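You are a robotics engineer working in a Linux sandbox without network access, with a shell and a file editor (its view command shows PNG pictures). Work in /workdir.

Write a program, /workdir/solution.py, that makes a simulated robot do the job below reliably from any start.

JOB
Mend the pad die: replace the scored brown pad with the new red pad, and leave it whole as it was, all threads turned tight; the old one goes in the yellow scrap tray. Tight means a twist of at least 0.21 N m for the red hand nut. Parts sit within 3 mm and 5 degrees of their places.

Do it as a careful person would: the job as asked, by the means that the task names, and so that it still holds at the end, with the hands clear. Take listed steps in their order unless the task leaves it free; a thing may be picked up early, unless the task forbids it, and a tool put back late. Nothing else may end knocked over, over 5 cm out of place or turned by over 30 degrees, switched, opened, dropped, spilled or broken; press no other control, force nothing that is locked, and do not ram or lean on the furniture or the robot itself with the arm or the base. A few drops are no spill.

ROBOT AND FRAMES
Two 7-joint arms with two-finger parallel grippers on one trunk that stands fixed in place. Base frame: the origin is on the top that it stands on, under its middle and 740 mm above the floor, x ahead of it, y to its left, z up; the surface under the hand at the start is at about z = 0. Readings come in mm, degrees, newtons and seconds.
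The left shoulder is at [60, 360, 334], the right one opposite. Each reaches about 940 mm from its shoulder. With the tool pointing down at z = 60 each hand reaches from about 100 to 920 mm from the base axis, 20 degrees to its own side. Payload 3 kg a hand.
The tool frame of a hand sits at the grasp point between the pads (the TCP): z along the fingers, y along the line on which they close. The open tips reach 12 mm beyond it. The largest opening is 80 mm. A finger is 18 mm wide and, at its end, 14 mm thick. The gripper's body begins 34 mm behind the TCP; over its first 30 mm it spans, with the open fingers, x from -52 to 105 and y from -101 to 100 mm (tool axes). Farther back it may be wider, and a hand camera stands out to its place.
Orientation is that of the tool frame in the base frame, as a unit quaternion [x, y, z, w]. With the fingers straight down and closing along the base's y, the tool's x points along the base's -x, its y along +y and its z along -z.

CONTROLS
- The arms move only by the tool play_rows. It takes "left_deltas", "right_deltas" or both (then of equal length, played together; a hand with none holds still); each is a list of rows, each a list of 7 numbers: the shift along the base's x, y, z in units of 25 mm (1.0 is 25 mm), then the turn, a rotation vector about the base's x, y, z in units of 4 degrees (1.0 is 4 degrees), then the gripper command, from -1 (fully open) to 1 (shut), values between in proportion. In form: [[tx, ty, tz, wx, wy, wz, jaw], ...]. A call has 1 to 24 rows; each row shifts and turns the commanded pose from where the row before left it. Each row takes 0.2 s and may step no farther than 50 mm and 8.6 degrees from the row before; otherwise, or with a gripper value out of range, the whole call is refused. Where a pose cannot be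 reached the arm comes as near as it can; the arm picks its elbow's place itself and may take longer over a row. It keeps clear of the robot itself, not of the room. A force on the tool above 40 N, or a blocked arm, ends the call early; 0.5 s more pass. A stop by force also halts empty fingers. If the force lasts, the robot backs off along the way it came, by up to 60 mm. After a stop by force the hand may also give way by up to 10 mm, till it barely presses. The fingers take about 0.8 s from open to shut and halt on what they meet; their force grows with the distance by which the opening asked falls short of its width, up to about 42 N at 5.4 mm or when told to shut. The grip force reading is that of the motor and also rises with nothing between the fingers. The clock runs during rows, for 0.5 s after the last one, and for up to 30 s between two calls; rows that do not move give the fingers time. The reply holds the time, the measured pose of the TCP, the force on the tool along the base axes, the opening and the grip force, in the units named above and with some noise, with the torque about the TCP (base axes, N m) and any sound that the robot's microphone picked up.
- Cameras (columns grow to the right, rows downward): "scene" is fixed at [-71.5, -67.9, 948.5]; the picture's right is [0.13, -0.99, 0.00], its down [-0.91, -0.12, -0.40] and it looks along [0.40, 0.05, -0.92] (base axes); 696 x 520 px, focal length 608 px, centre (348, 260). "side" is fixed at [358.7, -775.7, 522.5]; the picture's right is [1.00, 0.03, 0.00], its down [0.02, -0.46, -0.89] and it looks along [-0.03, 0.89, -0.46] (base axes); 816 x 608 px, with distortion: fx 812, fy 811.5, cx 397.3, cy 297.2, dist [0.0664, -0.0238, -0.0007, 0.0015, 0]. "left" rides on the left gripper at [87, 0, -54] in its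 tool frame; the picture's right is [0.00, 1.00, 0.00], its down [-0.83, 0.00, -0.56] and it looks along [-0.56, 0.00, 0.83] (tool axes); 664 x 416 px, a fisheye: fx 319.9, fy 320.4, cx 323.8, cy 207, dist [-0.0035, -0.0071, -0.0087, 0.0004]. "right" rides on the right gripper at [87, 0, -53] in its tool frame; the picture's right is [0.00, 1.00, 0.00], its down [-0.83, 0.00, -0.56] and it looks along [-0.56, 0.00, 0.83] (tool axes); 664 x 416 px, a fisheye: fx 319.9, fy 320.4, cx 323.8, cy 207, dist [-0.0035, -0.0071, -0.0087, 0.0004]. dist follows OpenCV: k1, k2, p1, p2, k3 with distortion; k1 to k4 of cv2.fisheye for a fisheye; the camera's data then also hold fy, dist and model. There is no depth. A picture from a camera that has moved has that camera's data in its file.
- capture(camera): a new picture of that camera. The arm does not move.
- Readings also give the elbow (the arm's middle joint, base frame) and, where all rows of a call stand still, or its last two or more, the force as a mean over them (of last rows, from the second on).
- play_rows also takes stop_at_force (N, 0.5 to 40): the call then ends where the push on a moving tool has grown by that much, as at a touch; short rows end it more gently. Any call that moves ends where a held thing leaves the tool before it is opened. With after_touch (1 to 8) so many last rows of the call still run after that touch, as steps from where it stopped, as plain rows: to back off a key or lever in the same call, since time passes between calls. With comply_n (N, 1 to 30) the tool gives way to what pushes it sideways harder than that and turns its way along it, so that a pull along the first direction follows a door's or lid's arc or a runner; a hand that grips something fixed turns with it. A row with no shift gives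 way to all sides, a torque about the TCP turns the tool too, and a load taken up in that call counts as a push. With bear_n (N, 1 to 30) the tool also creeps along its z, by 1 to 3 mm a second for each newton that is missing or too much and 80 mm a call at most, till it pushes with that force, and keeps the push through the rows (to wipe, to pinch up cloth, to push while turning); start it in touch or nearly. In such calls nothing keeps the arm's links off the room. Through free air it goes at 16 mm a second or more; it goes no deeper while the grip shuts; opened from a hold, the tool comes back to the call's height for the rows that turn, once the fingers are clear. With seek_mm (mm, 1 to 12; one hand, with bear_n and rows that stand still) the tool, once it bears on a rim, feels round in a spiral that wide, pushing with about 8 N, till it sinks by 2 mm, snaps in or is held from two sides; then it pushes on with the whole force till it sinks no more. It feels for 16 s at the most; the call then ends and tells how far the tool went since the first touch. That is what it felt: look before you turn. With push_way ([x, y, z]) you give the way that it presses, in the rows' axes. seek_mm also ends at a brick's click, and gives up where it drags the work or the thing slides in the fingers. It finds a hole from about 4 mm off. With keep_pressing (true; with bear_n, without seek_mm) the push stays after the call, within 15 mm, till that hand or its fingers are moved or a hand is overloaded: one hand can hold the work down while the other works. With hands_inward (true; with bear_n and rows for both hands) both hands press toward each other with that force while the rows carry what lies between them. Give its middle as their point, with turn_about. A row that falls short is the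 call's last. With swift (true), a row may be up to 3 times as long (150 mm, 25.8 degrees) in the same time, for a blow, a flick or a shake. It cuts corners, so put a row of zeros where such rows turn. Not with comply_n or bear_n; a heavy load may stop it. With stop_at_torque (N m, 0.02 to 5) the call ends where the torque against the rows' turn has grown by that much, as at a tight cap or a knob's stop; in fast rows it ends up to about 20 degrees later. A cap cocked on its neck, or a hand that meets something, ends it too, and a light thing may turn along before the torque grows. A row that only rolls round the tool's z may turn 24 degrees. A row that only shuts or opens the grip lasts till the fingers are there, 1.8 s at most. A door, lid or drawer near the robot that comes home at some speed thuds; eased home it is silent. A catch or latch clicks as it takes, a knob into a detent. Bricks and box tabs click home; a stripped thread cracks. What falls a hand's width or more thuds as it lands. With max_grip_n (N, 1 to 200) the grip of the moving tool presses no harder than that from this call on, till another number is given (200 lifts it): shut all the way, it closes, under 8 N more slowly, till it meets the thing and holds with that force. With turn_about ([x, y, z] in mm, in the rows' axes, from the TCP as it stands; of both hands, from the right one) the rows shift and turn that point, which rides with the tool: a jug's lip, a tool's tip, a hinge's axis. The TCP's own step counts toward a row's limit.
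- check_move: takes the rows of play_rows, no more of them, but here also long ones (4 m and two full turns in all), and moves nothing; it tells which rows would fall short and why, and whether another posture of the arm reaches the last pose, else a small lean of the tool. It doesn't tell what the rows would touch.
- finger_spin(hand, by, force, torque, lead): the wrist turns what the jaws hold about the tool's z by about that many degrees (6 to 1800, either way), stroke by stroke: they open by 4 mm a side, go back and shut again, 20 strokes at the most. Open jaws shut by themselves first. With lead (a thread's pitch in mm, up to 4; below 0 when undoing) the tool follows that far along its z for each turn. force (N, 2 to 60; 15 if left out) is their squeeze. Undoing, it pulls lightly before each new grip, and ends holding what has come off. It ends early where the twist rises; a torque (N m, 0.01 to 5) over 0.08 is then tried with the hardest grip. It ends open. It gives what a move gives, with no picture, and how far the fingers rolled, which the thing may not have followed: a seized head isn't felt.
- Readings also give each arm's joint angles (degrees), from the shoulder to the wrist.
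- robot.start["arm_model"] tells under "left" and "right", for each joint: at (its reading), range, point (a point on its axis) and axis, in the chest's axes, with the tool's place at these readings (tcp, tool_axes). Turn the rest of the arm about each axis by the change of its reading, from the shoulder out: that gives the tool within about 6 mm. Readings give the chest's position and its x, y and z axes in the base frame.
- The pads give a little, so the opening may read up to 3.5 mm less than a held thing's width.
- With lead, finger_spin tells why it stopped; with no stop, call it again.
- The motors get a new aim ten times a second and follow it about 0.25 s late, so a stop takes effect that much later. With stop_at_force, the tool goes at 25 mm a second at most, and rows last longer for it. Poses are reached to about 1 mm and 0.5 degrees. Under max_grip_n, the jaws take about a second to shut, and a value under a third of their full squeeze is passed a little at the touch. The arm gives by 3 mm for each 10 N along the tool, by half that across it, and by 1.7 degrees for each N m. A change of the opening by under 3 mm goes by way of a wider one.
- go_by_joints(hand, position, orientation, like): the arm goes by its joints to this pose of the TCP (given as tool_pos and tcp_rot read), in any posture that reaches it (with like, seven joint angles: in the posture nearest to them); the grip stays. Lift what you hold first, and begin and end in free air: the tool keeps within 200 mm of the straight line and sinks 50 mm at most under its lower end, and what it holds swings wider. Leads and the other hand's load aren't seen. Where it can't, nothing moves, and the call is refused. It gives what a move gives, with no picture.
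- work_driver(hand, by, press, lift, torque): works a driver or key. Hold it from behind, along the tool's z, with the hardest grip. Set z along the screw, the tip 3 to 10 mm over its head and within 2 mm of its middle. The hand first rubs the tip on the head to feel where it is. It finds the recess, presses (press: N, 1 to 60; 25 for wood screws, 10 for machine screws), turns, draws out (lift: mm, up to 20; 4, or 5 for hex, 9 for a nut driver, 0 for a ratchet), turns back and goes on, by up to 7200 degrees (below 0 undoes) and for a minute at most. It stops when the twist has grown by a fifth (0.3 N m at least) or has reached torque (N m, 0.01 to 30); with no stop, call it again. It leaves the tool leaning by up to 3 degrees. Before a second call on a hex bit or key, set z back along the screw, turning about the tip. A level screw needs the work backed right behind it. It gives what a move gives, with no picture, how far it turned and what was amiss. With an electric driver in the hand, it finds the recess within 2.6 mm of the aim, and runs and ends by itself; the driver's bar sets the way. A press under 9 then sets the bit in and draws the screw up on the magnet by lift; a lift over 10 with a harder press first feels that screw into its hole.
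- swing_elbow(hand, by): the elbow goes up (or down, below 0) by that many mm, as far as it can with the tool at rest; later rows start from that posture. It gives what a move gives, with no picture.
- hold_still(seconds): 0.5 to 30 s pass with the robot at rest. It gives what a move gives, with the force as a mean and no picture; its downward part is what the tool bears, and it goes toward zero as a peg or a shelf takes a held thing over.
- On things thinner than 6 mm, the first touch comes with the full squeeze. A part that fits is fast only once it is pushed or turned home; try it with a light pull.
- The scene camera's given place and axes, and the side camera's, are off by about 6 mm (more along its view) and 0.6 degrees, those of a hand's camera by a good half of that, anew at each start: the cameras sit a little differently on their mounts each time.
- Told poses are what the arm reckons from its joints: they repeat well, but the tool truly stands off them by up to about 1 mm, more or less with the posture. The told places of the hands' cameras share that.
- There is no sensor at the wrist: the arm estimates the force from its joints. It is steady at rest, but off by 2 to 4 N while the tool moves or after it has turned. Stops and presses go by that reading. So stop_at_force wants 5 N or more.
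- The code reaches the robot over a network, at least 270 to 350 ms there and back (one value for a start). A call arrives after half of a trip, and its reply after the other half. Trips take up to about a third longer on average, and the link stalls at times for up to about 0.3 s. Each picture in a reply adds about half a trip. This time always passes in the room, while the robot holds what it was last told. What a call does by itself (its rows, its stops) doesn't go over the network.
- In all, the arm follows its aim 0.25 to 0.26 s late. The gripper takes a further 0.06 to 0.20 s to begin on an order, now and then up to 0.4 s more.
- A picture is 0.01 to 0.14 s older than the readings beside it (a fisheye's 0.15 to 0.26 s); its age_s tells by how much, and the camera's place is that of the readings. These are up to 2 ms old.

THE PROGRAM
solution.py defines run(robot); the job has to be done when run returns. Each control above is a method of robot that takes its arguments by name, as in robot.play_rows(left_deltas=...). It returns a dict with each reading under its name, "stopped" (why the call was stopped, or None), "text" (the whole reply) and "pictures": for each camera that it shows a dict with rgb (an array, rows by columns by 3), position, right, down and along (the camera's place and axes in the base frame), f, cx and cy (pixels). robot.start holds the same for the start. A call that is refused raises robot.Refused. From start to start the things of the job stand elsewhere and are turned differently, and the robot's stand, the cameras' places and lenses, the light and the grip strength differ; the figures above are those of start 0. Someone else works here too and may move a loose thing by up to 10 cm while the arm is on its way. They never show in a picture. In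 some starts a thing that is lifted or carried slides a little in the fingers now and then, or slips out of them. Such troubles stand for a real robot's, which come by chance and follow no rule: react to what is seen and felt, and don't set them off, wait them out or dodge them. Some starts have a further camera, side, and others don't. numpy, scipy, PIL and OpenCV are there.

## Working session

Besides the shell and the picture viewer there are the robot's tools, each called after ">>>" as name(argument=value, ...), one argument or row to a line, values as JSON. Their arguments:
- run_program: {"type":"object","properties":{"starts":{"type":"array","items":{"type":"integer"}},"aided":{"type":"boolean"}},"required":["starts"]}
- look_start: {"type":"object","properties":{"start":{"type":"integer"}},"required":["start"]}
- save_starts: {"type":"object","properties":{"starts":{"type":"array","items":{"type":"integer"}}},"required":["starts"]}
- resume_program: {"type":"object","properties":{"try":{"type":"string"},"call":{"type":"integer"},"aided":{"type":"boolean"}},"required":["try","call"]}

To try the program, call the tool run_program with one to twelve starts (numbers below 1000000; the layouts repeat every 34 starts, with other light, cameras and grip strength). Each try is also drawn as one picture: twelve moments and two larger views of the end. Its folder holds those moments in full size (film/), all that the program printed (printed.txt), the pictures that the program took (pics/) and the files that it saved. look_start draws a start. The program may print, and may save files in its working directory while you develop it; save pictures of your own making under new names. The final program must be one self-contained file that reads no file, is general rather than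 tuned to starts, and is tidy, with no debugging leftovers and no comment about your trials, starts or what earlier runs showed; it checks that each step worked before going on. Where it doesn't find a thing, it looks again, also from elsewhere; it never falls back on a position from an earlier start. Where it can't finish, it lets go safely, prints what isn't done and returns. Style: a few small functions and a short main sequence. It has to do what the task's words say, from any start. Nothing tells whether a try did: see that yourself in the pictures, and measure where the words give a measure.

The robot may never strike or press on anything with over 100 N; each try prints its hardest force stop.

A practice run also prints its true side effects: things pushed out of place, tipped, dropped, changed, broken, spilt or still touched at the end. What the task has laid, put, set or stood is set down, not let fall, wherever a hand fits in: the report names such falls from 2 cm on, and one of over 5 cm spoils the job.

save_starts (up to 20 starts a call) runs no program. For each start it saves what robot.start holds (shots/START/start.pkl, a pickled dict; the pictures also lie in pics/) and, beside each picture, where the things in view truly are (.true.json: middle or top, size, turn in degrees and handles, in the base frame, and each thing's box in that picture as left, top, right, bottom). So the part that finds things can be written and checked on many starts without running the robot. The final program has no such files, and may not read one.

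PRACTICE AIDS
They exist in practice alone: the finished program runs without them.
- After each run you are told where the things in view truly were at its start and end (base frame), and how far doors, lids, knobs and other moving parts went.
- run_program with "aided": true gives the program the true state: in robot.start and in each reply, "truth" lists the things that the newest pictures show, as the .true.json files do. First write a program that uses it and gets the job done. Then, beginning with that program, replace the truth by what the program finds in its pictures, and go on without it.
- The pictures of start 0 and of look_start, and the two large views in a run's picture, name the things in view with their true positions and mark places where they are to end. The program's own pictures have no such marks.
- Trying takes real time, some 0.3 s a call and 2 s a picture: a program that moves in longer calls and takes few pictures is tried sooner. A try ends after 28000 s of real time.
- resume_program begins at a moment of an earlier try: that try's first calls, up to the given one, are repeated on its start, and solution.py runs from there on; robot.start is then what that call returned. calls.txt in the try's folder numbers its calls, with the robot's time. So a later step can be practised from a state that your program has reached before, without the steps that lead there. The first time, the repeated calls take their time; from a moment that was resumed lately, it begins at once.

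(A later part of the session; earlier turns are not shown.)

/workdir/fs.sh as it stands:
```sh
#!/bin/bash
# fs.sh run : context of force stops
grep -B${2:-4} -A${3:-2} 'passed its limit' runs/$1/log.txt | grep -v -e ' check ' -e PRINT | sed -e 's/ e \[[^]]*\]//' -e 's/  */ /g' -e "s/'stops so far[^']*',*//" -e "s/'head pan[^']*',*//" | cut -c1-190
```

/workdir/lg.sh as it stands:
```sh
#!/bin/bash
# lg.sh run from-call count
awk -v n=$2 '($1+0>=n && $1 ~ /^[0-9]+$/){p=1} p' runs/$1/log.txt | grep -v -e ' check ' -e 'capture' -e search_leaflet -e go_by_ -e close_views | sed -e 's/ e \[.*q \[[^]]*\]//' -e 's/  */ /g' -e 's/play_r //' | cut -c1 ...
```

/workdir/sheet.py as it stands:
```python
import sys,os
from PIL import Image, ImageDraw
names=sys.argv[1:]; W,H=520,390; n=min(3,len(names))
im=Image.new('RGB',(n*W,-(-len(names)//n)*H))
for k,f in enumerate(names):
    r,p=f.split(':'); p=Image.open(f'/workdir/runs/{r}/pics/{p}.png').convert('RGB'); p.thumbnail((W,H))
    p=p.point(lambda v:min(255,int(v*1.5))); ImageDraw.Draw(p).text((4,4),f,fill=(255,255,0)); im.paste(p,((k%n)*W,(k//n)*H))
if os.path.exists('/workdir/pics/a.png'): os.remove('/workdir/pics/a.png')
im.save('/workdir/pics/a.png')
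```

```bash
cd /workdir && grep -n -e PRINT -e '=====' runs/050_start180/log.txt | cut -c1-160; grep -n 'sticks' -B22 runs/050_start180/log.txt | grep -v -e ' check ' -e capture | sed -e 's/ e \[.*q \[[^]]*\]//' -e 's/  */ /g' | cut -c1-220 | head -60
```

```text
1:===== find_die []
31:===== find_loose_things []
46:===== set_aside ['right nut']
107:PRINT Trouble: dropped right nut.
162:===== set_aside ['left nut']
235:===== set_aside ['keeper plate']
274:===== scrap ['brown pad']
296:PRINT Trouble: the brown pad left the fingers.
344:PRINT Trouble: the brown pad sticks.
375:PRINT Trouble: the fingers did not close rightly on the brown pad.
419:PRINT Trouble: the brown pad sticks.
448:PRINT Trouble: the brown pad sticks.
496:PRINT Trouble: the brown pad sticks.
498:===== park []
502:PRINT Not done: lay the brown pad in the tray; put in the red pad; put on the keeper plate; screw the right nut tight; screw the left nut tight; see that th
322- close_views 4 (0.5s)
323- search_fallen 0.90 [259.7 -60.1 52.9] y89.7 t27.3 ERR [-0.3 -0.1 -0.1] y-0.3 truetilt 28 (8.8s)
324- hunt brown pad [259.7 -60.1 52.9] y-90.3 t27.3 ERR [-0.3 -0.1 -0.1] y-0.3 truetilt 28 (9.4s)
331- choose brown pad left approach [-12. 0. 13.] y-0.0 t27.3 o67 goal [266.1 164.1 24. ] y59.4 t0.0 (2.7s)
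332-240 t588 play_r l 18 [266.1 -48. 124.3] [-90.5 -0. -0.3] o 67.0 F [ 1 2 -2] 
334- seen_at brown pad [260. -59.4 52.9] y-90.4 t27.3 ov 0.95 ERR [-0. 0.6 -0.1] y-0.4 truetilt 28 (0.1s)
335-242 t592 play_r l 16 {'stop_at_force': 6} [265.7 -47.4 63.8] [-90.4 0. 0.2] o 67.0 F [-1 0 2] 
337- seen_at brown pad [259.8 -59.3 52.9] y-90.4 t27.3 ov 0.91 ERR [-0.2 0.7 -0.1] y-0.4 truetilt 28 (0.1s)
338- still_there brown pad True shown 0.91/0.95 (0.1s)
339-244 t595 play_r l 2 [261.7 -48.2 67.1] [-90.6 -0. -0.6] o 26.6 F [-15 1 10] 
340-245 t597 play_r l 10 {'stop_at_force': 20} [262.3 -47.3 77.5] [-90.4 -0. -0.6] o 21.8 F [1 0 0] ['stops so far: 1, the hardest at 40 N', 'stopped in row 5 (left hand): the force on the tool passed its limit at 40 N (
341-246 t598 play_r l 4 {'stop_at_force': 6} [262.2 -47.2 77.5] [-90.4 -0. -0.6] o 21.8 F [0 0 1] ['stops so far: 1, the hardest at 40 N', "stopped in row 2 (left hand): the force on the tool changed by as much as was as
342-247 t600 play_r l 2 [262.2 -47.2 77.4] [-90.4 -0. -0.6] o 67.3 F [0 0 0] ['stops so far: 1, the hardest at 40 N']
343-248 t602 play_r l 3 [262.3 -47. 137.9] [-90.4 -0. -0.6] o 67.3 F [ 0 -2 -1] ['stops so far: 1, the hardest at 40 N']
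344:PRINT Trouble: the brown pad sticks.
--
397-281 t667 play_r l 16 [264.7 -61.2 120.1] [11. 0.2 -0.1] o 79.9 F [-3 -4 3] ['stops so far: 1, the hardest at 40 N']
399- close_views 4 (0.5s)
400- search_fallen 0.97 [253. -59.7 48.6] y-89.7 t73.2 ERR [-0. 0.3 -0.4] y0.3 truetilt 73 (8.3s)
401- hunt brown pad [253. -59.7 48.6] y-89.7 t73.2 ERR [-0. 0.3 -0.4] y0.3 truetilt 73 (8.9s)
402- choose None (1.2s)
403- choose None (0.1s)
406- choose brown pad left approach [32. 7. 0.] y-0.1 t75.5 o68 goal [253. -59.7 88.6] y-89.7 t73.2 (0.1s)
407-285 t689 play_r l 22 [254.9 -91.9 115.6] [-90.1 29.7 -0.1] o 68.1 F [-1 0 0] ['stops so far: 1, the hardest at 40 N']
409- seen_at brown pad [253.3 -59.9 48.6] y-89.6 t73.2 ov 0.98 ERR [ 0.3 0.1 -0.4] y0.4 truetilt 73 (0.1s)
410-287 t694 play_r l 17 {'stop_at_force': 6} [255. -91.9 55.2] [-89.7 30.1 0.3] o 68.1 F [-1 -1 2] ['stops so far: 1, the hardest at 40 N']
412- seen_at brown pad [253.2 -60.1 48.6] y-89.6 t73.2 ov 0.98 ERR [ 0.2 -0.1 -0.4] y0.4 truetilt 73 (0.1s)
413- still_there brown pad True shown 1.00/1.00 (0.1s)
414-289 t696 play_r l 2 [254.2 -91.8 55.3] [-90. 30. 0.] o 45.1 F [-4 0 3] ['stops so far: 1, the hardest at 40 N']
415-290 t698 play_r l 10 {'stop_at_force': 20} [254.4 -91.8 55.4] [-90.2 29.8 -0.4] o 45.1 F [ 0 -1 -1] ['stops so far: 1, the hardest at 40 N', "stopped in row 3 (left hand): the force on the tool changed by as much as 
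416-291 t699 play_r l 2 {'stop_at_force': 6} [254.2 -91.8 55.2] [-89.8 30.1 0.3] o 44.8 F [-3 2 1] ['stops so far: 1, the hardest at 40 N']
417-292 t701 play_r l 2 [255.1 -91.9 55. ] [-89.6 30.1 0.9] o 67.7 F [1 2 0] ['stops so far: 1, the hardest at 40 N']
418-293 t702 play_r l 3 [255.1 -91.5 115.9] [-89.5 30.1 0.9] o 67.7 F [0 1 0] ['stops so far: 1, the hardest at 40 N']
419:PRINT Trouble: the brown pad sticks.
--
426- seen_at left nut [279.7 298.4 7. ] y-45.2 t0.0 ov 0.92 ERR [-0.3 -1.6 0. ] y-0.2 truetilt 0 (0.1s)
427- seen_at right nut [ 279.8 -271.1 7. ] y136.6 t0.0 ov 0.90 ERR [-1.2 -1.1 0. ] y1.6 truetilt 0 (0.1s)
428- seen_at brown pad [252. -60.2 48.5] y-90.7 t73.4 ov 0.96 ERR [-1. -0.2 -0.5] y-0.7 truetilt 73 (0.1s)
429- seen_at keeper plate [130.7 89.9 5. ] y-90.5 t0.0 ov 0.94 ERR [-0.3 -0.1 0. ] y-0.5 truetilt 0 (0.1s)
430- choose None (1.1s)
431- choose None (0.1s)
434- choose brown pad right approach [-32. 7. 0.] y-179.9 t75.7 o68 goal [252.2 -59.8 88.5] y-90.3 t73.4 (0.1s)
435-299 t720 go_by_ r 0 [329.8 109.8 329.7] [105.2 0.1 -0.1] o 67.0 F [-1 1 -1] ['stops so far: 1, the hardest at 40 N']
436-300 t723 play_r r 12 [254.3 -27.8 115.7] [90.2 29.9 0.3] o 67.7 F [0 1 0] ['stops so far: 1, the hardest at 40 N']
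438- seen_at brown pad [252.8 -59.9 48.5] y-90.5 t73.4 ov 0.98 ERR [-0.2 0.1 -0.5] y-0.5 truetilt 73 (0.1s)
439-302 t728 play_r r 17 {'stop_at_force': 6} [254.7 -27.3 55.1] [90. 29.9 -0.2] o 67.7 F [-1 -1 -1] ['stops so far: 1, the hardest at 40 N']
441- seen_at brown pad [252.8 -59.7 48.5] y-90.4 t73.4 ov 0.99 ERR [-0.2 0.3 -0.5] y-0.4 truetilt 73 (0.1s)
442- still_there brown pad True shown 1.00/1.00 (0.1s)
443-304 t734 play_r r 2 [254.3 -27.4 55.2] [89.8 29.7 0. ] o 44.8 F [-3 -1 1] ['stops so far: 1, the hardest at 40 N']
444-305 t736 play_r r 10 {'stop_at_force': 20} [254.3 -27.5 55.4] [90. 29.8 0.2] o 44.8 F [-1 0 0] ['stops so far: 1, the hardest at 40 N', "stopped in row 3 (right hand): the force on the tool changed by as much as was 
445-306 t737 play_r r 2 {'stop_at_force': 6} [254.3 -27.5 55.3] [89.9 29.7 -0.1] o 44.8 F [-3 0 0] ['stops so far: 1, the hardest at 40 N']
446-307 t739 play_r r 2 [255.2 -27.6 55.2] [89.6 29.7 -0.7] o 67.7 F [-1 1 0] ['stops so far: 1, the hardest at 40 N']
447-308 t740 play_r r 3 [254.7 -27. 115.1] [89.6 29.7 -0.7] o 67.7 F [ 1 0 -1] ['stops so far: 1, the hardest at 40 N']
448:PRINT Trouble: the brown pad sticks.
--
475- choose brown pad left approach [12. 7. -0.] y0.3 t78.5 o68 goal [252.7 -60.1 88.4] y-90.9 t73.5 (0.1s)
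476-323 t779 go_by_ l 0 [ 329.8 -110.5 330.6] [-105. 0.1 0.2] o 67.7 F [ 0 2 -2] ['stops so far: 1, the hardest at 40 N']
477-324 t782 play_r l 13 [254.2 -71.9 114.9] [-90. 45.1 -0.3] o 67.7 F [ 1 0 -1] ['stops so far: 1, the hardest at 40 N']
479- seen_at brown pad [252.9 -60.2 48.4] y-90.7 t73.5 ov 0.99 ERR [-0.1 -0.2 -0.6] y-0.7 truetilt 73 (0.1s)
480-326 t787 play_r l 16 {'stop_at_force': 6} [255.4 -72.6 64. ] [-90. 45. -0.3] o 67.7 F [-1 1 0] ['stops so far: 1, the hardest at 40 N', "stopped in row 15 (left hand): the force on the tool changed by as much as was 
```

```bash
cd /workdir && ./fs.sh 050_start153 8 3 | head -70; grep -n -e PRINT -e '=====' -e '!!!!' runs/050_start157/log.txt | cut -c1-160
```

```text
285 t749 play_r r 21 [355.3 26.6 133.6] [88.3 0.1 0.1] o 48.6 F [ 2 -2 4] q [ 39 10 13 140 -4 30 -32] 
286 capture right
 seen_at left nut [354.5 26. 66.1] y-2.5 t0.3 ov 0.96 ERR [-0.5 0. -0.9] y-0.5 truetilt 0 (0.1s)
287 t754 play_r r 16 {'stop_at_force': 6} [354.8 26.5 73.4] [87.2 0.3 0.2] o 48.6 F [-3 1 1] q [ 44 19 8 139 -7 22 -30] 
288 capture right
 still_there left nut True shown 0.99/1.00 (0.0s)
289 t757 play_r r 5 [354.5 26.5 74. ] [7.8 0.6 0.3] o 39.7 F [1 2 3] q [ 58 19 -5 140 6 22 40] 
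290 t758 play_r r 2 [354.6 26.5 72.9] [ 7.9 -0.1 -0.2] o 39.7 F [1 2 3] q [ 59 19 -6 140 4 22 42] 
291 t760 play_r r 9 [356. 24.7 73.6] [119.3 -0.1 0.2] o 29.1 F [-1 1 -2] q [ 36 19 15 139 -12 22 -58] [ 'stopped in row 8 (right hand): the force on the tool passed its limit at 40 N (the re
292 t762 play_r r 2 [356. 24.7 73.6] [119.3 -0.1 0.2] o 41.0 F [ 0 1 -2] q [ 36 19 15 139 -12 22 -58] []
293 t763 play_r r 3 [355.5 25.2 133.9] [119.3 -0.1 0.2] o 41.0 F [-2 0 -2] q [ 33 10 19 140 -6 30 -63] []
294 t766 play_r r 10 [331.1 109.8 330. ] [105.2 -0.3 -0. ] o 41.0 F [-1 1 -2] q [ 36 -1 24 120 1 61 -46] []
--
300 t786 play_r r 15 [354.7 25.5 134.5] [177.6 -0.2 0. ] o 49.0 F [-2 1 -2] q [ 45 10 8 140 -2 30 -124] []
301 capture right
 seen_at left nut [354.3 26. 66.1] y-1.0 t0.3 ov 0.96 ERR [-0.7 -0. -0.9] y-1.0 truetilt 0 (0.1s)
302 t790 play_r r 17 {'stop_at_force': 6} [354.7 26.8 73.2] [178.6 -0.2 0.1] o 49.0 F [ 1 -2 -1] q [ 45 19 7 139 -6 22 -122] []
303 capture right
 still_there left nut True shown 0.99/1.00 (0.0s)
304 t794 play_r r 9 [355.6 26.6 73. ] [ 7.3 -0.3 0.3] o 40.1 F [3 2 4] q [ 81 21 -25 139 23 23 28] []
305 t795 play_r r 2 [354.2 26. 73.1] [ 7.9 0.1 -0.1] o 40.1 F [3 1 4] q [ 81 21 -25 139 22 24 29] []
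306 t798 play_r r 9 [354.8 26.3 74. ] [122.9 0.3 -0.4] o 29.1 F [ 2 -1 0] q [ 59 19 -6 140 4 22 -73] [ 'stopped in row 8 (right hand): the force on the tool passed its limit at 40 N (the rea
307 t799 play_r r 2 [354.8 26.3 74. ] [122.9 0.3 -0.3] o 41.0 F [ 2 -1 0] q [ 59 19 -6 140 4 22 -73] []
308 t801 play_r r 3 [354.6 26.6 133.6] [122.9 0.3 -0.3] o 41.0 F [0 0 0] q [ 59 10 -6 140 1 30 -71] []
309 t804 play_r r 10 [330.2 110. 330. ] [105.2 0. -0.2] o 41.0 F [ 1 -1 0] q [ 62 -1 -2 120 0 61 -45] []
--
314 t820 go_by_ l 0 [ 329.6 -110. 329.4] [-105.3 -0. -0.2] o 47.5 F [ 1 0 -1] q [ 54 -1 6 120 0 61 -45] []
315 t823 play_r l 11 [354.2 25.8 134.2] [-136. -0.4 -0. ] o 49.6 F [2 0 0] q [ 47 4 1 148 1 28 -88] []
316 capture left
 seen_at left nut [354.4 25.9 66.1] y-0.5 t0.3 ov 0.91 ERR [-0.6 -0.1 -0.9] y-0.5 truetilt 0 (0.1s)
317 t828 play_r l 17 {'stop_at_force': 6} [355. 26. 73.8] [-135.3 -0.4 -0. ] o 49.6 F [-2 1 2] q [ 52 14 -3 147 4 18 -90] []
318 capture left
 still_there left nut True shown 0.99/1.00 (0.0s)
319 t830 play_r l 4 [354.7 25.9 73.8] [176.4 -0.3 0.2] o 39.5 F [ 1 -1 1] q [ 41 14 6 147 -4 18 -132] []
320 t833 play_r l 9 [354.2 25.7 73.9] [-82.5 -0.7 0.2] o 28.9 F [-1 -1 2] q [ 63 15 -13 148 11 18 -42] [ 'stopped in row 7 (left hand): the force on the tool passed its limit at 40 N (the re
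321 t834 play_r l 2 [354.2 25.7 73.9] [-82.5 -0.7 0.2] o 40.7 F [-1 -1 1] q [ 63 15 -13 148 11 18 -42] []
322 t836 play_r l 3 [354.1 26.2 133.6] [-82.5 -0.7 0.2] o 40.7 F [ 0 0 -1] q [ 65 4 -16 149 3 27 -36] []
323 t839 play_r l 11 [ 330.3 -110.5 330.6] [-105.1 -0.2 0.3] o 40.7 F [0 2 0] q [ 69 -1 -8 120 0 61 -45] []
1:===== find_die []
31:===== find_loose_things []
46:===== set_aside ['right nut']
116:===== set_aside ['left nut']
189:===== set_aside ['keeper plate']
214:!!!!! DROP keeper plate 2 17
216:PRINT Trouble: dropped keeper plate.
268:PRINT Trouble: no hand has a clear way with the keeper plate.
293:PRINT Trouble: no hand has a clear way with the keeper plate.
316:PRINT Trouble: no hand has a clear way with the keeper plate.
339:PRINT Trouble: no hand has a clear way with the keeper plate.
362:PRINT Trouble: no hand has a clear way with the keeper plate.
364:===== park []
366:PRINT Not done: take off the keeper plate; lay the brown pad in the tray; put in the red pad; put on the keeper plate; screw the right nut tight; screw the 
```

```bash
cd /workdir && grep -n -e PRINT -e '=====' -e '!!!!' runs/050_start153/log.txt | cut -c1-160; ./lg.sh 050_start153 262 22; echo ....; ./lg.sh 050_start153 324 50
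```

```text
1:===== find_die []
30:===== find_loose_things []
45:===== set_aside ['right nut']
103:!!!!! DROP right nut 1 17
105:PRINT Trouble: dropped right nut.
288:===== set_aside ['left nut']
348:!!!!! DROP left nut 0 17
350:PRINT Trouble: dropped left nut.
389:PRINT Trouble: the right arm stopped short: stopped in row 8 (right hand): the force on the tool passed its limit at 40 N (the readings are from after the s
412:PRINT Trouble: the right arm stopped short: stopped in row 8 (right hand): the force on the tool passed its limit at 40 N (the readings are from after the s
434:PRINT Trouble: the left arm stopped short: stopped in row 7 (left hand): the force on the tool passed its limit at 40 N (the readings are from after the sto
479:===== set_aside ['keeper plate']
504:!!!!! DROP keeper plate 7 15
506:PRINT Trouble: dropped keeper plate.
564:===== scrap ['brown pad']
605:===== install ['red pad', '']
633:!!!!! DROP red pad 10 14
635:PRINT Trouble: dropped red pad.
696:===== install ['keeper plate', '']
713:PRINT Trouble: the keeper plate is not where it was.
769:===== fasten ['right nut', '']
795:!!!!! DROP right nut 9 15
797:PRINT Trouble: dropped right nut.
955:===== fasten ['left nut', '']
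980:!!!!! DROP left nut 14 18
982:PRINT Trouble: dropped left nut.
1137:===== scrap ['brown pad']
1145:===== park []
1147:PRINT The die is mended.
 choose left nut right approach [-0.1 -0. 7.9] y-170.0 t0.4 o28 goal [130. 120. 7.] y-90.0 t0.0 (0.0s)
!!!!! DROP left nut 0 17
263 t693 r 4 [322. 49.5 108. ] [173.2 0.4 0.1] o 53.8 F [ 0 -1 1] 
PRINT Trouble: dropped left nut.
264 t694 r 2 [321.8 50. 107.7] [173.3 0.3 -0. ] o 65.7 F [ 0 -1 2] 
265 t696 r 3 [321.7 49.4 168. ] [173.3 0.3 -0. ] o 65.7 F [-1 -1 2] 
266 t699 r 14 [329.8 110.4 330.1] [105. -0.1 -0.2] o 65.7 F [ 1 -1 2] 
 seen_at scrap tray [366.7 163.9 15. ] y89.9 t0.0 ov 0.95 (0.1s)
 seen_at red pad [ 159.2 -118. 20. ] y86.2 t0.0 ov 0.96 ERR [-0.8 -1. 0. ] y0.2 truetilt 0 (0.0s)
 seen_at right nut [ 250.3 -211.1 7. ] y179.5 t0.0 ov 0.91 ERR [-0.7 -1.1 -0. ] y-0.5 truetilt 0 (0.0s)
272 t712 r 22 [374.6 22.6 120.5] [-24.6 0.1 0.1] o 79.6 F [ 2 -1 8] 
275 t717 r 16 [375.3 23.1 120.3] [55.5 -0.1 0.2] o 79.6 F [1 0 3] 
278 t722 r 16 [374.6 23.7 119.7] [135.6 0. -0.3] o 79.6 F [ 1 -1 1] 
281 t727 r 16 [375.2 22.8 119.8] [-144.3 -0.1 0.1] o 79.6 F [-1 -1 2] 
 search_fallen 0.96 [354.3 26.1 66.1] y-91.7 t0.3 ERR [-0.7 0.1 -0.9] y0.3 truetilt 0 (8.5s)
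 hunt left nut [354.3 26.1 66.1] y-1.7 t0.3 ERR [-0.7 0.1 -0.9] y0.3 truetilt 0 (9.1s)
 choose left nut right approach [-0. 0. 7.5] y90.0 t0.2 o49 goal [130. 120. 7.] y-0.0 t0.0 (0.2s)
285 t749 r 21 [355.3 26.6 133.6] [88.3 0.1 0.1] o 48.6 F [ 2 -2 4] 
 seen_at left nut [354.5 26. 66.1] y-2.5 t0.3 ov 0.96 ERR [-0.5 0. -0.9] y-0.5 truetilt 0 (0.1s)
287 t754 r 16 {'stop_at_force': 6} [354.8 26.5 73.4] [87.2 0.3 0.2] o 48.6 F [-3 1 1] 
 still_there left nut True shown 0.99/1.00 (0.0s)
289 t757 r 5 [354.5 26.5 74. ] [7.8 0.6 0.3] o 39.7 F [1 2 3] 
....
 seen_at scrap tray [366.7 163.9 15. ] y89.8 t0.0 ov 0.95 (0.1s)
 seen_at red pad [ 159.2 -117.9 20. ] y86.1 t0.0 ov 0.96 ERR [-0.8 -0.9 0. ] y0.1 truetilt 0 (0.1s)
 seen_at right nut [ 250.3 -211. 7. ] y179.8 t0.0 ov 0.91 ERR [-0.7 -1. -0. ] y-0.2 truetilt 0 (0.1s)
 choose left nut right approach [0. 0. 7.5] y45.0 t0.0 o49 goal [130. 120. 7.] y180.0 t0.0 (0.3s)
329 t858 r 13 [354.8 25.8 133.7] [44.6 0.3 0.5] o 49.0 F [1 1 2] ['stops so far: 3, the hardest at 40 N']
 seen_at left nut [354. 26.1 66.1] y-0.2 t0.3 ov 0.97 ERR [-1. 0.1 -0.9] y-0.2 truetilt 0 (0.1s)
331 t863 r 17 {'stop_at_force': 6} [355.2 26.4 73.5] [45. 0.3 -0. ] o 49.0 F [ 1 -1 0] ['stops so far: 3, the hardest at 40 N']
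 still_there left nut True shown 0.99/1.00 (0.0s)
333 t865 r 3 [355.2 26.4 73.6] [7.3 0.3 0.1] o 40.1 F [2 0 2] ['stops so far: 3, the hardest at 40 N']
334 t868 r 9 [354.6 26.1 74.5] [-172.5 0.2 0. ] o 28.9 F [-3 -4 -2] ['stops so far: 3, the hardest at 40 N']
335 t871 r 9 [354.8 26.8 74.8] [ 7.5 0.1 -0.1] o 39.7 F [2 0 2] ['stops so far: 3, the hardest at 40 N']
336 t872 r 2 [355.1 26.2 74.4] [ 7.9 0.2 -0.1] o 39.7 F [2 1 2] ['stops so far: 3, the hardest at 40 N']
337 t876 r 9 [355.1 26.3 74.9] [-172.3 0.4 -0.1] o 28.9 F [ 0 -2 -3] ['stops so far: 3, the hardest at 40 N']
338 t877 r 3 [355.1 26.3 78.1] [-172.3 0.3 0. ] o 28.9 F [ 0 -1 -2] ['stops so far: 3, the hardest at 40 N']
339 t878 r 2 [355. 26.2 77.9] [-172.3 0.2 0. ] o 28.9 F [ 0 -1 -2] ['stops so far: 3, the hardest at 40 N']
340 t881 r 10 {'stop_at_force': 20} [355. 25.8 117.8] [-172.3 0.2 0. ] o 28.9 F [ 0 0 -2] ['stops so far: 3, the hardest at 40 N']
 check_hold left nut in tool [ 0. 0. -8.4] y-54.5 t0.4 ov 0.91 ERR [-0.5 -0.4 0.4] y-1.8 truetilt 0 (0.0s)
 choose left nut right approach [0. 0. 8.4] y54.5 t0.4 o28 goal [130. 120. 7.] y180.0 t0.0 (0.1s)
343 t894 r 16 [130.9 119.6 55.7] [-125.2 0.2 -0. ] o 28.9 F [0 1 0] ['stops so far: 3, the hardest at 40 N']
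 check_hold left nut in tool [-0. 0. -8.4] y-54.8 t0.4 ov 0.89 ERR [-0.6 -0.5 0.3] y-1.1 truetilt 0 (0.0s)
 seen_at scrap tray None ov 0.00 TRUE [([365.0, 165.0, 15.0], -90.0, 0)] (0.0s)
 seen_at red pad [ 159.2 -120.7 20. ] y85.6 t0.0 ov 0.86 ERR [-0.8 -3.7 0. ] y-0.4 truetilt 0 (0.1s)
 seen_at right nut None ov 0.00 TRUE [([131.0, 120.0, 47.0], 136.0, 0), ([251.0, -210.0, 7.0], -135.0, 0)] (0.3s)
345 t896 r 2 [129.5 120.5 46.8] [-125.3 0.7 0.4] o 28.9 F [0 1 0] ['stops so far: 3, the hardest at 40 N']
346 t899 r 9 {'stop_at_force': 6} [131.4 120.1 15.7] [-125.3 0.6 -0.2] o 28.9 F [0 1 0] ['stops so far: 3, the hardest at 40 N']
347 t900 r 2 [131.4 120. 15.7] [-125.3 0.6 -0.1] o 48.8 F [0 1 0] ['stops so far: 3, the hardest at 40 N']
348 t902 r 3 [131.2 120.2 75.4] [-125.3 0.6 -0.1] o 48.8 F [0 1 0] ['stops so far: 3, the hardest at 40 N']
 seen_at left nut [131.1 119.7 7. ] y-178.3 t0.0 ov 0.94 ERR [ 0.1 -0.3 -0. ] y0.7 truetilt 0 (0.1s)
 succeeds True (70.5s)
===== set_aside ['keeper plate']
350 t908 r 22 [330.8 109.8 330.3] [105.5 -0.3 -0.2] o 48.8 F [ 0 -1 0] ['stops so far: 3, the hardest at 40 N']
 seen_at scrap tray [366.7 163.9 15. ] y89.7 t0.0 ov 0.94 (0.1s)
 seen_at red pad [ 159.2 -118. 20. ] y86.2 t0.0 ov 0.96 ERR [-0.8 -1. 0. ] y0.2 truetilt 0 (0.1s)
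 seen_at left nut [131.4 119.5 7. ] y-178.7 t0.0 ov 0.93 ERR [ 0.4 -0.5 -0. ] y0.3 truetilt 0 (0.1s)
 seen_at right nut [ 250.4 -211.1 7. ] y179.9 t0.0 ov 0.89 ERR [-0.6 -1.1 -0. ] y-0.1 truetilt 0 (0.1s)
 choose keeper plate right approach [0. 0. 9.] y180.0 t0.0 o68 goal [220. 90. 5.] y-90.0 t0.0 (0.1s)
356 t923 r 12 [356. -59.4 116.7] [89.8 0.1 -0.2] o 67.8 F [0 0 1] ['stops so far: 3, the hardest at 40 N']
 seen_at keeper plate [354.6 -59.9 47. ] y-90.1 t0.0 ov 0.95 ERR [-0.4 0.1 0. ] y-0.1 truetilt 0 (0.1s)
358 t928 r 17 {'stop_at_force': 6} [354.9 -60.1 56. ] [89.8 -0.1 0.2] o 67.8 F [0 1 1] ['stops so far: 3, the hardest at 40 N']
 still_there keeper plate True shown 0.61/0.86 (0.0s)
360 t930 r 2 [354.9 -60.1 56. ] [90.2 -0.1 0.2] o 47.7 F [0 0 1] ['stops so far: 3, the hardest at 40 N']
361 t933 r 10 {'stop_at_force': 20} [354.7 -60.3 96.2] [90.2 -0.1 0.2] o 47.7 F [-1 0 -4] ['stops so far: 3, the hardest at 40 N']
 check_hold keeper plate in tool [ 1.2 0. -9.2] y-180.0 t0.4 ov 0.94 ERR [-0.9 0.7 -0. ] y0.2 truetilt 0 (0.0s)
 choose keeper plate right approach [1.1 0. 9.2] y180.0 t0.4 o47 goal [220. 90. 5.] y-90.0 t0.0 (0.0s)
!!!!! DROP keeper plate 7 15
364 t941 r 11 [220.9 88.9 98.8] [89.8 0.3 -0. ] o 72.8 F [ 0 0 -1] ['stops so far: 3, the hardest at 40 N']
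PRINT Trouble: dropped keeper plate.
365 t942 r 2 [220.7 88.7 98.7] [89.8 0.3 -0. ] o 79.6 F [ 0 0 -1] ['stops so far: 3, the hardest at 40 N']
366 t944 r 3 [220.7 89.1 158.7] [89.8 0.3 -0. ] o 79.6 F [-1 1 -1] ['stops so far: 3, the hardest at 40 N']
367 t947 r 10 [330. 110. 330.] [105.1 0.2 0.3] o 79.6 F [-1 0 -2] ['stops so far: 3, the hardest at 40 N']
```

```bash
cd /workdir && sed -n 210,270p runs/050_start157/log.txt | grep -v -e ' check ' | sed -e 's/ e \[.*q \[[^]]*\]//' -e 's/  */ /g' | cut -c1-170; cat pv.py | head -30
```

```text
162 capture right
 check_hold keeper plate in tool [ 0.6 0. -8.4] y-180.0 t0.2 ov 0.94 ERR [-0.2 0.2 0.3] y-0.4 truetilt 0 (0.1s)
 choose keeper plate right approach [0.6 0. 8.4] y180.0 t0.2 o47 goal [130. 120. 5.] y-90.0 t0.0 (0.0s)
!!!!! DROP keeper plate 2 17
164 t399 play_r r 6 [277.6 81.1 90.7] [90. -0.3 -0.3] o 72.8 F [ 1 -1 0] 
PRINT Trouble: dropped keeper plate.
165 t400 play_r r 2 [277.2 81. 90.6] [90. -0.3 -0.2] o 79.8 F [ 1 -1 -1] 
166 t402 play_r r 3 [276.8 80.7 151.2] [90. -0.3 -0.2] o 79.8 F [ 2 -1 -1] 
167 t405 play_r r 10 [330.6 109. 329.8] [105. -0.2 -0. ] o 79.8 F [ 1 -1 -1] 
168 t408 go_by_ r 0 [ 510.5 -360.1 500.2] [-0. -0.1 0.2] o 79.8 F [ 1 0 -2] 
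169 capture scene
 search_leaflet 0.37 [486.2 -16.1 0. ] y4.0 t0.0 (0.6s)
 seen_at scrap tray [354. 223. 15.] y-33.1 t0.0 ov 0.95 (0.1s)
 seen_at red pad [205.5 -58.9 20. ] y75.7 t0.0 ov 0.97 ERR [-0.5 -0.9 0. ] y-0.3 truetilt 0 (0.1s)
 seen_at left nut [218.9 179.5 7. ] y-90.3 t0.0 ov 0.92 ERR [-0.1 -0.5 0. ] y-0.3 truetilt 0 (0.1s)
 seen_at right nut [ 340.7 -179.9 7. ] y-89.9 t0.0 ov 0.91 ERR [-0.3 -0.9 0. ] y0.1 truetilt 0 (0.1s)
170 capture scene
172 t414 go_by_ r 0 [330.4 109.8 329.6] [105.2 -0. 0.2] o 79.8 F [ 3 -1 0] 
173 t419 play_r r 20 [268.3 50.7 120.9] [-12.1 -0. -0.1] o 79.8 F [-1 2 -2] 
174 capture right
176 t423 play_r r 16 [268.8 51.2 120.1] [68.2 0.3 0. ] o 79.8 F [0 0 1] 
177 capture right
179 t428 play_r r 16 [268.6 51.2 119.6] [148. -0.1 0. ] o 79.8 F [2 0 1] 
180 capture right
182 t433 play_r r 16 [268.9 51.2 120. ] [-131.8 0. -0.1] o 79.8 F [ 3 -1 0] 
183 capture right
 close_views 4 (0.5s)
 search_fallen 0.99 [270.2 53. 5. ] y79.6 t0.0 ERR [ 0.2 -0. 0. ] y-0.4 truetilt 180 (2.3s)
 hunt keeper plate [270.2 53. 5. ] y-100.4 t0.0 ERR [ 0.2 -0. 0. ] y-0.4 truetilt 180 (2.9s)
 choose None (0.2s)
 choose None (1.4s)
 choose None (1.3s)
PRINT Trouble: no hand has a clear way with the keeper plate.
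205 t465 play_r r 21 [329.5 108.5 330.3] [105.2 -0.1 -0.1] o 79.8 F [0 0 0] 
206 t468 go_by_ r 0 [ 510.5 -361.3 500.2] [ 0. 0. -0.1] o 79.8 F [ 0 1 -3] 
"""pv.py run call... -> sheet of the pictures taken at these dev-log call numbers"""
import sys,pickle,glob,os
run=sys.argv[1]; F=[f.split('/')[-1][:-4] for f in sorted(glob.glob(f'/workdir/runs/{run}/pics/*.png'),key=lambda f:int(f.split('/')[-1].split('_')[0])) if '/000_' not in f]
C=[int(l.split()[0]) for l in open(f'/workdir/runs/{run}/log.txt') if ' capture ' in l]
os.system('python /workdir/sheet.py '+' '.join(f'{run}:{F[C.index(int(n))]}' for n in sys.argv[2:]))
```

```bash
cd /workdir && python pv.py 050_start157 170 177 && sed -n 236,268p runs/050_start157/log.txt | grep ' check ' | cut -c1-220 | head -12
```

```text
181 check ['right'] every row is in reach
184 check ['left'] left hand would fall short: row 4, 5, 6, 7 (row 4: the arm would meet the other arm; short by 22.0 mm and 1.0 degrees; no clear posture reaches the last pose from here)
185 check ['right'] every row is in reach
186 check ['right'] every row is in reach
187 check ['right'] every row is in reach
188 check ['left'] left hand would fall short: row 4, 5, 6, 7 (row 4: the arm would meet the other arm; short by 48.0 mm and 0.0 degrees; no clear posture reaches the last pose from here; it does with the tool turned by
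189 check ['right'] every row is in reach
190 check ['left'] left hand would fall short: row 4, 5, 6, 7 (row 4: the arm would meet the other arm; short by 24.0 mm and 1.0 degrees; no clear posture reaches the last pose from here; it does with the tool turned by
191 check ['right'] every row is in reach
192 check ['right'] every row is in reach
193 check ['left'] left hand would fall short: row 4, 5, 6, 7 (row 4: the arm would meet the other arm; short by 64.0 mm and 2.0 degrees; no clear posture reaches the last pose from here)
194 check ['left'] left hand would fall short: row 4, 5, 6, 7 (row 4: the arm would meet the other arm; short by 58.0 mm and 2.0 degrees; no clear posture reaches the last pose from here)
```

View /workdir/pics/a.png

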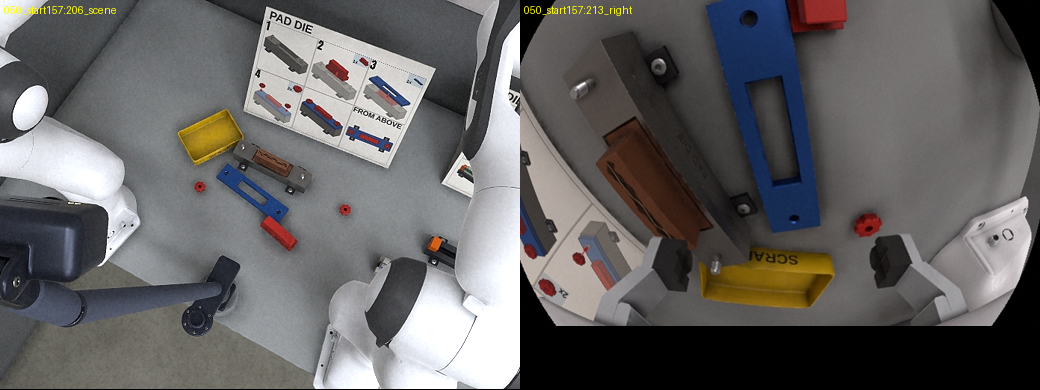

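```bash
cd /workdir && grep -n 'not caught' -B16 runs/050_start141/log.txt | grep -v -e ' check ' -e capture -e 'seen_at' | sed -e 's/ e \[.*q \[[^]]*\]//' -e 's/  */ /g' | cut -c1-200; echo; grep -n 'does not go down' -B50 runs/050_start150/log.txt | grep -v -e ' check ' -e capture -e 'seen_at' | sed -e 's/ e \[.*q \[[^]]*\]//' -e 's/  */ /g' | cut -c1-260
```

```text
503-327 t718 play_r l 2 [ 171.8 -118. 14.3] [-61.5 0.2 0.4] o 28.2 F [-1 0 2] 
504-328 t721 play_r l 10 {'stop_at_force': 20} [ 171.5 -117.9 54.2] [-61.5 0.2 0.4] o 28.2 F [ 1 0 -1] 
506- check_hold right nut in tool [ 0.1 0. -10.1] y88.5 t2.0 ov 0.88 ERR [-2.4 3.1 -2.9] y0.0 truetilt 180 (0.1s)
508- choose right nut left approach [-0. 0.4 10.1] y-88.5 t2.0 o28 goal [ 354.6 -146. 67. ] y73.7 t0.0 (0.0s)
509-331 t726 play_r l 14 [ 354.5 -145.5 117.2] [-14.6 -2.3 -0.3] o 28.2 F [-4 -1 -2] 
511- check_hold right nut in tool [ 0.1 0. -10.3] y87.5 t2.8 ov 0.87 ERR [-3. 1.3 -3.1] y-1.1 truetilt 177 (0.0s)
515-333 t728 play_r l 2 [ 353.8 -145.6 109.3] [-13.7 -2.7 -0.3] o 28.2 F [-3 -1 -2] 
516-334 t731 play_r l 10 {'stop_at_force': 6} [ 354.1 -146.2 76.9] [-13.7 -2.7 -0.3] o 28.2 F [0 1 1] 
517-335 t733 play_r l 9 [ 354. -146.6 76.1] [166.1 -2.9 0.2] o 28.2 F [6 2 1] 
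518-336 t735 play_r l 3 [ 354. -146.8 79.2] [166.2 -2.7 0.2] o 28.2 F [7 3 1] 
519:PRINT Trouble: the right nut has not caught the thread.
--
551-354 t786 play_r l 2 [ 282.4 -270.6 14.7] [-135. -0. 0.1] o 28.8 F [1 0 1] 
552-355 t789 play_r l 10 {'stop_at_force': 20} [ 282.2 -270.4 54.4] [-135. -0. 0.1] o 28.8 F [0 0 0] 
554- check_hold right nut in tool [ 0. -0. -9.2] y134.0 t2.3 ov 0.83 ERR [ 2.2 2.6 -1.8] y0.1 truetilt 179 (0.1s)
556- choose right nut left approach [-0.2 -0.2 9.2] y-134.0 t2.3 o28 goal [ 354.6 -146. 67. ] y119.2 t0.0 (0.0s)
557-358 t795 play_r l 21 [ 354.8 -147. 116.3] [-14.7 2.1 -0.2] o 28.8 F [-8 -1 1] 
559- check_hold right nut in tool [ 0. -0. -9.2] y134.5 t2.8 ov 0.88 ERR [-3.5 1.1 -1.9] y0.8 truetilt 178 (0.0s)
563-360 t797 play_r l 2 [ 355.3 -145.5 108.5] [-15.1 2.9 0.2] o 28.8 F [-8 -3 1] 
564-361 t800 play_r l 10 {'stop_at_force': 6} [ 354.3 -145.9 75.5] [-15.6 2.9 -0. ] o 28.8 F [1 0 2] ["stopped in row 10 (left hand): the force on the tool changed by as much as was asked; the command
565-362 t802 play_r l 9 [ 354.2 -146.2 75.5] [164.6 3.1 0. ] o 28.8 F [7 3 2] 
566-363 t804 play_r l 3 [ 354.1 -145.9 77.5] [164.4 3. -0.1] o 28.8 F [ 8 2 -1] 
567:PRINT Trouble: the right nut has not caught the thread.

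679-449 t1050 play_r l 11 [305. -79. 96.5] [-90.2 -0.3 -0.2] o 47.7 F [ 0 1 -1] 
681- check_hold keeper plate in tool [-59.5 -0. -8. ] y-0.0 t1.0 ov 0.89 ERR [ 0.1 -10.6 1.1] y-0.2 truetilt 0 (0.1s)
686-451 t1053 play_r l 2 [305.2 -69.7 88. ] [-90.2 -1.2 -0.1] o 47.7 F [ 0 -1 -1] 
687-452 t1054 play_r l 9 {'stop_at_force': 6} [305.3 -69.7 82.5] [-90.3 -1.2 -0.1] o 47.7 F [ 0 -1 -2] ["stopped in row 3 (left hand): the force on the tool changed by as much as was asked; the commanded pose now lies on the row's line, as far along as the too
688-453 t1072 play_r l 2 {'bear_n': 8, 'seek_mm': 4} [306.8 -70.3 81.8] [-89.4 -1. -0. ] o 47.7 F [-1 4 6] ['the left tool went since the first touch: [1.3, -0.1, -0.4]']
689-454 t1073 play_r l 2 [306.5 -69.8 93. ] [-89.8 -1.1 -0. ] o 47.7 F [ 0 1 -1] 
691- choose keeper plate left approach [59.3 0. 9.1] y0.0 t1.0 o47 goal [304.9 -10.3 47. ] y-90.0 t0.0 (0.0s)
692-456 t1076 play_r l 6 [304.7 -69.5 96.2] [-90.3 -0.9 0.1] o 47.7 F [-2 0 -2] 
694- check_hold keeper plate in tool [-59.3 0. -7.1] y-0.0 t1.7 ov 0.87 ERR [ 0. -11.3 0.2] y-0.3 truetilt 0 (0.0s)
699-458 t1078 play_r l 2 [304.9 -70.2 88.3] [-89.8 -1.9 -0. ] o 47.7 F [ 1 -1 -1] 
700-459 t1080 play_r l 10 {'stop_at_force': 6} [304.8 -69.2 82.4] [-89.8 -1.9 -0. ] o 47.7 F [ 0 1 -4] ["stopped in row 4 (left hand): the force on the tool changed by as much as was asked; the commanded pose now lies on the row's line, as far along as the too
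701-460 t1097 play_r l 2 {'bear_n': 8, 'seek_mm': 4} [305.4 -69.3 81.8] [-91. -1.4 0.1] o 47.7 F [-2 3 7] ['the left tool went since the first touch: [0.2, 0.2, -0.4]']
702-461 t1098 play_r l 2 [305.1 -69.4 91.9] [-90. -1.6 0.2] o 47.7 F [-3 2 -3] 
704- choose keeper plate left approach [59.1 0. 8.8] y0.0 t1.7 o47 goal [304.9 -10.3 47. ] y-90.0 t0.0 (0.0s)
705-463 t1101 play_r l 6 [305.5 -69.6 96.4] [-90. -1.7 0.1] o 47.7 F [-3 2 -3] 
707- check_hold keeper plate in tool [-59. 0. -6.] y-0.0 t2.7 ov 0.86 ERR [ 0.5 -11.8 0.7] y0.0 truetilt 0 (0.0s)
712-465 t1103 play_r l 2 [304.2 -68.3 87.3] [-90. -2.9 0. ] o 47.7 F [ 0 1 -2] 
713-466 t1105 play_r l 9 {'stop_at_force': 6} [304.9 -69.3 82.3] [-90. -2.8 0. ] o 47.7 F [ 0 1 -3] ["stopped in row 3 (left hand): the force on the tool changed by as much as was asked; the commanded pose now lies on the row's line, as far along as the tool g
714-467 t1122 play_r l 2 {'bear_n': 8, 'seek_mm': 4} [305.9 -69.2 81.8] [-91.1 -2.4 -0.2] o 47.7 F [-4 4 6] ['the left tool went since the first touch: [0.9, 0.2, -0.5]']
715-468 t1123 play_r l 2 [305.9 -68.6 92.4] [-90.2 -2.7 -0.2] o 47.7 F [ 0 -1 -3] 
717- choose keeper plate left approach [58.7 0. 8.7] y0.0 t2.7 o47 goal [304.9 -10.3 47. ] y-90.0 t0.0 (0.0s)
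718-470 t1126 play_r l 6 [304.8 -69.9 95.8] [-90.2 -2.7 -0.2] o 47.7 F [-2 0 -4] 
720- check_hold keeper plate in tool [-58.4 0. -5.1] y-0.0 t3.6 ov 0.86 ERR [ -0.1 -11.8 1. ] y-0.2 truetilt 0 (0.0s)
725-472 t1128 play_r l 2 [305.1 -67.6 87.7] [-89.6 -3.6 0.3] o 47.7 F [-2 0 -3] 
726-473 t1130 play_r l 9 {'stop_at_force': 6} [305.2 -67.8 82.4] [-89.6 -3.6 0.3] o 47.7 F [1 1 0] ["stopped in row 3 (left hand): the force on the tool changed by as much as was asked; the commanded pose now lies on the row's line, as far along as the tool go
727-474 t1147 play_r l 2 {'bear_n': 8, 'seek_mm': 4} [306. -67.6 81.6] [-90.7 -3.4 0. ] o 47.7 F [-2 0 6] ['the left tool went since the first touch: [0.8, 0.6, -0.3]']
728-475 t1148 play_r l 2 [305.8 -66.9 92.5] [-89.7 -3.6 -0. ] o 47.7 F [ 0 0 -4] 
729:PRINT Trouble: the keeper plate does not go down into its place.
```

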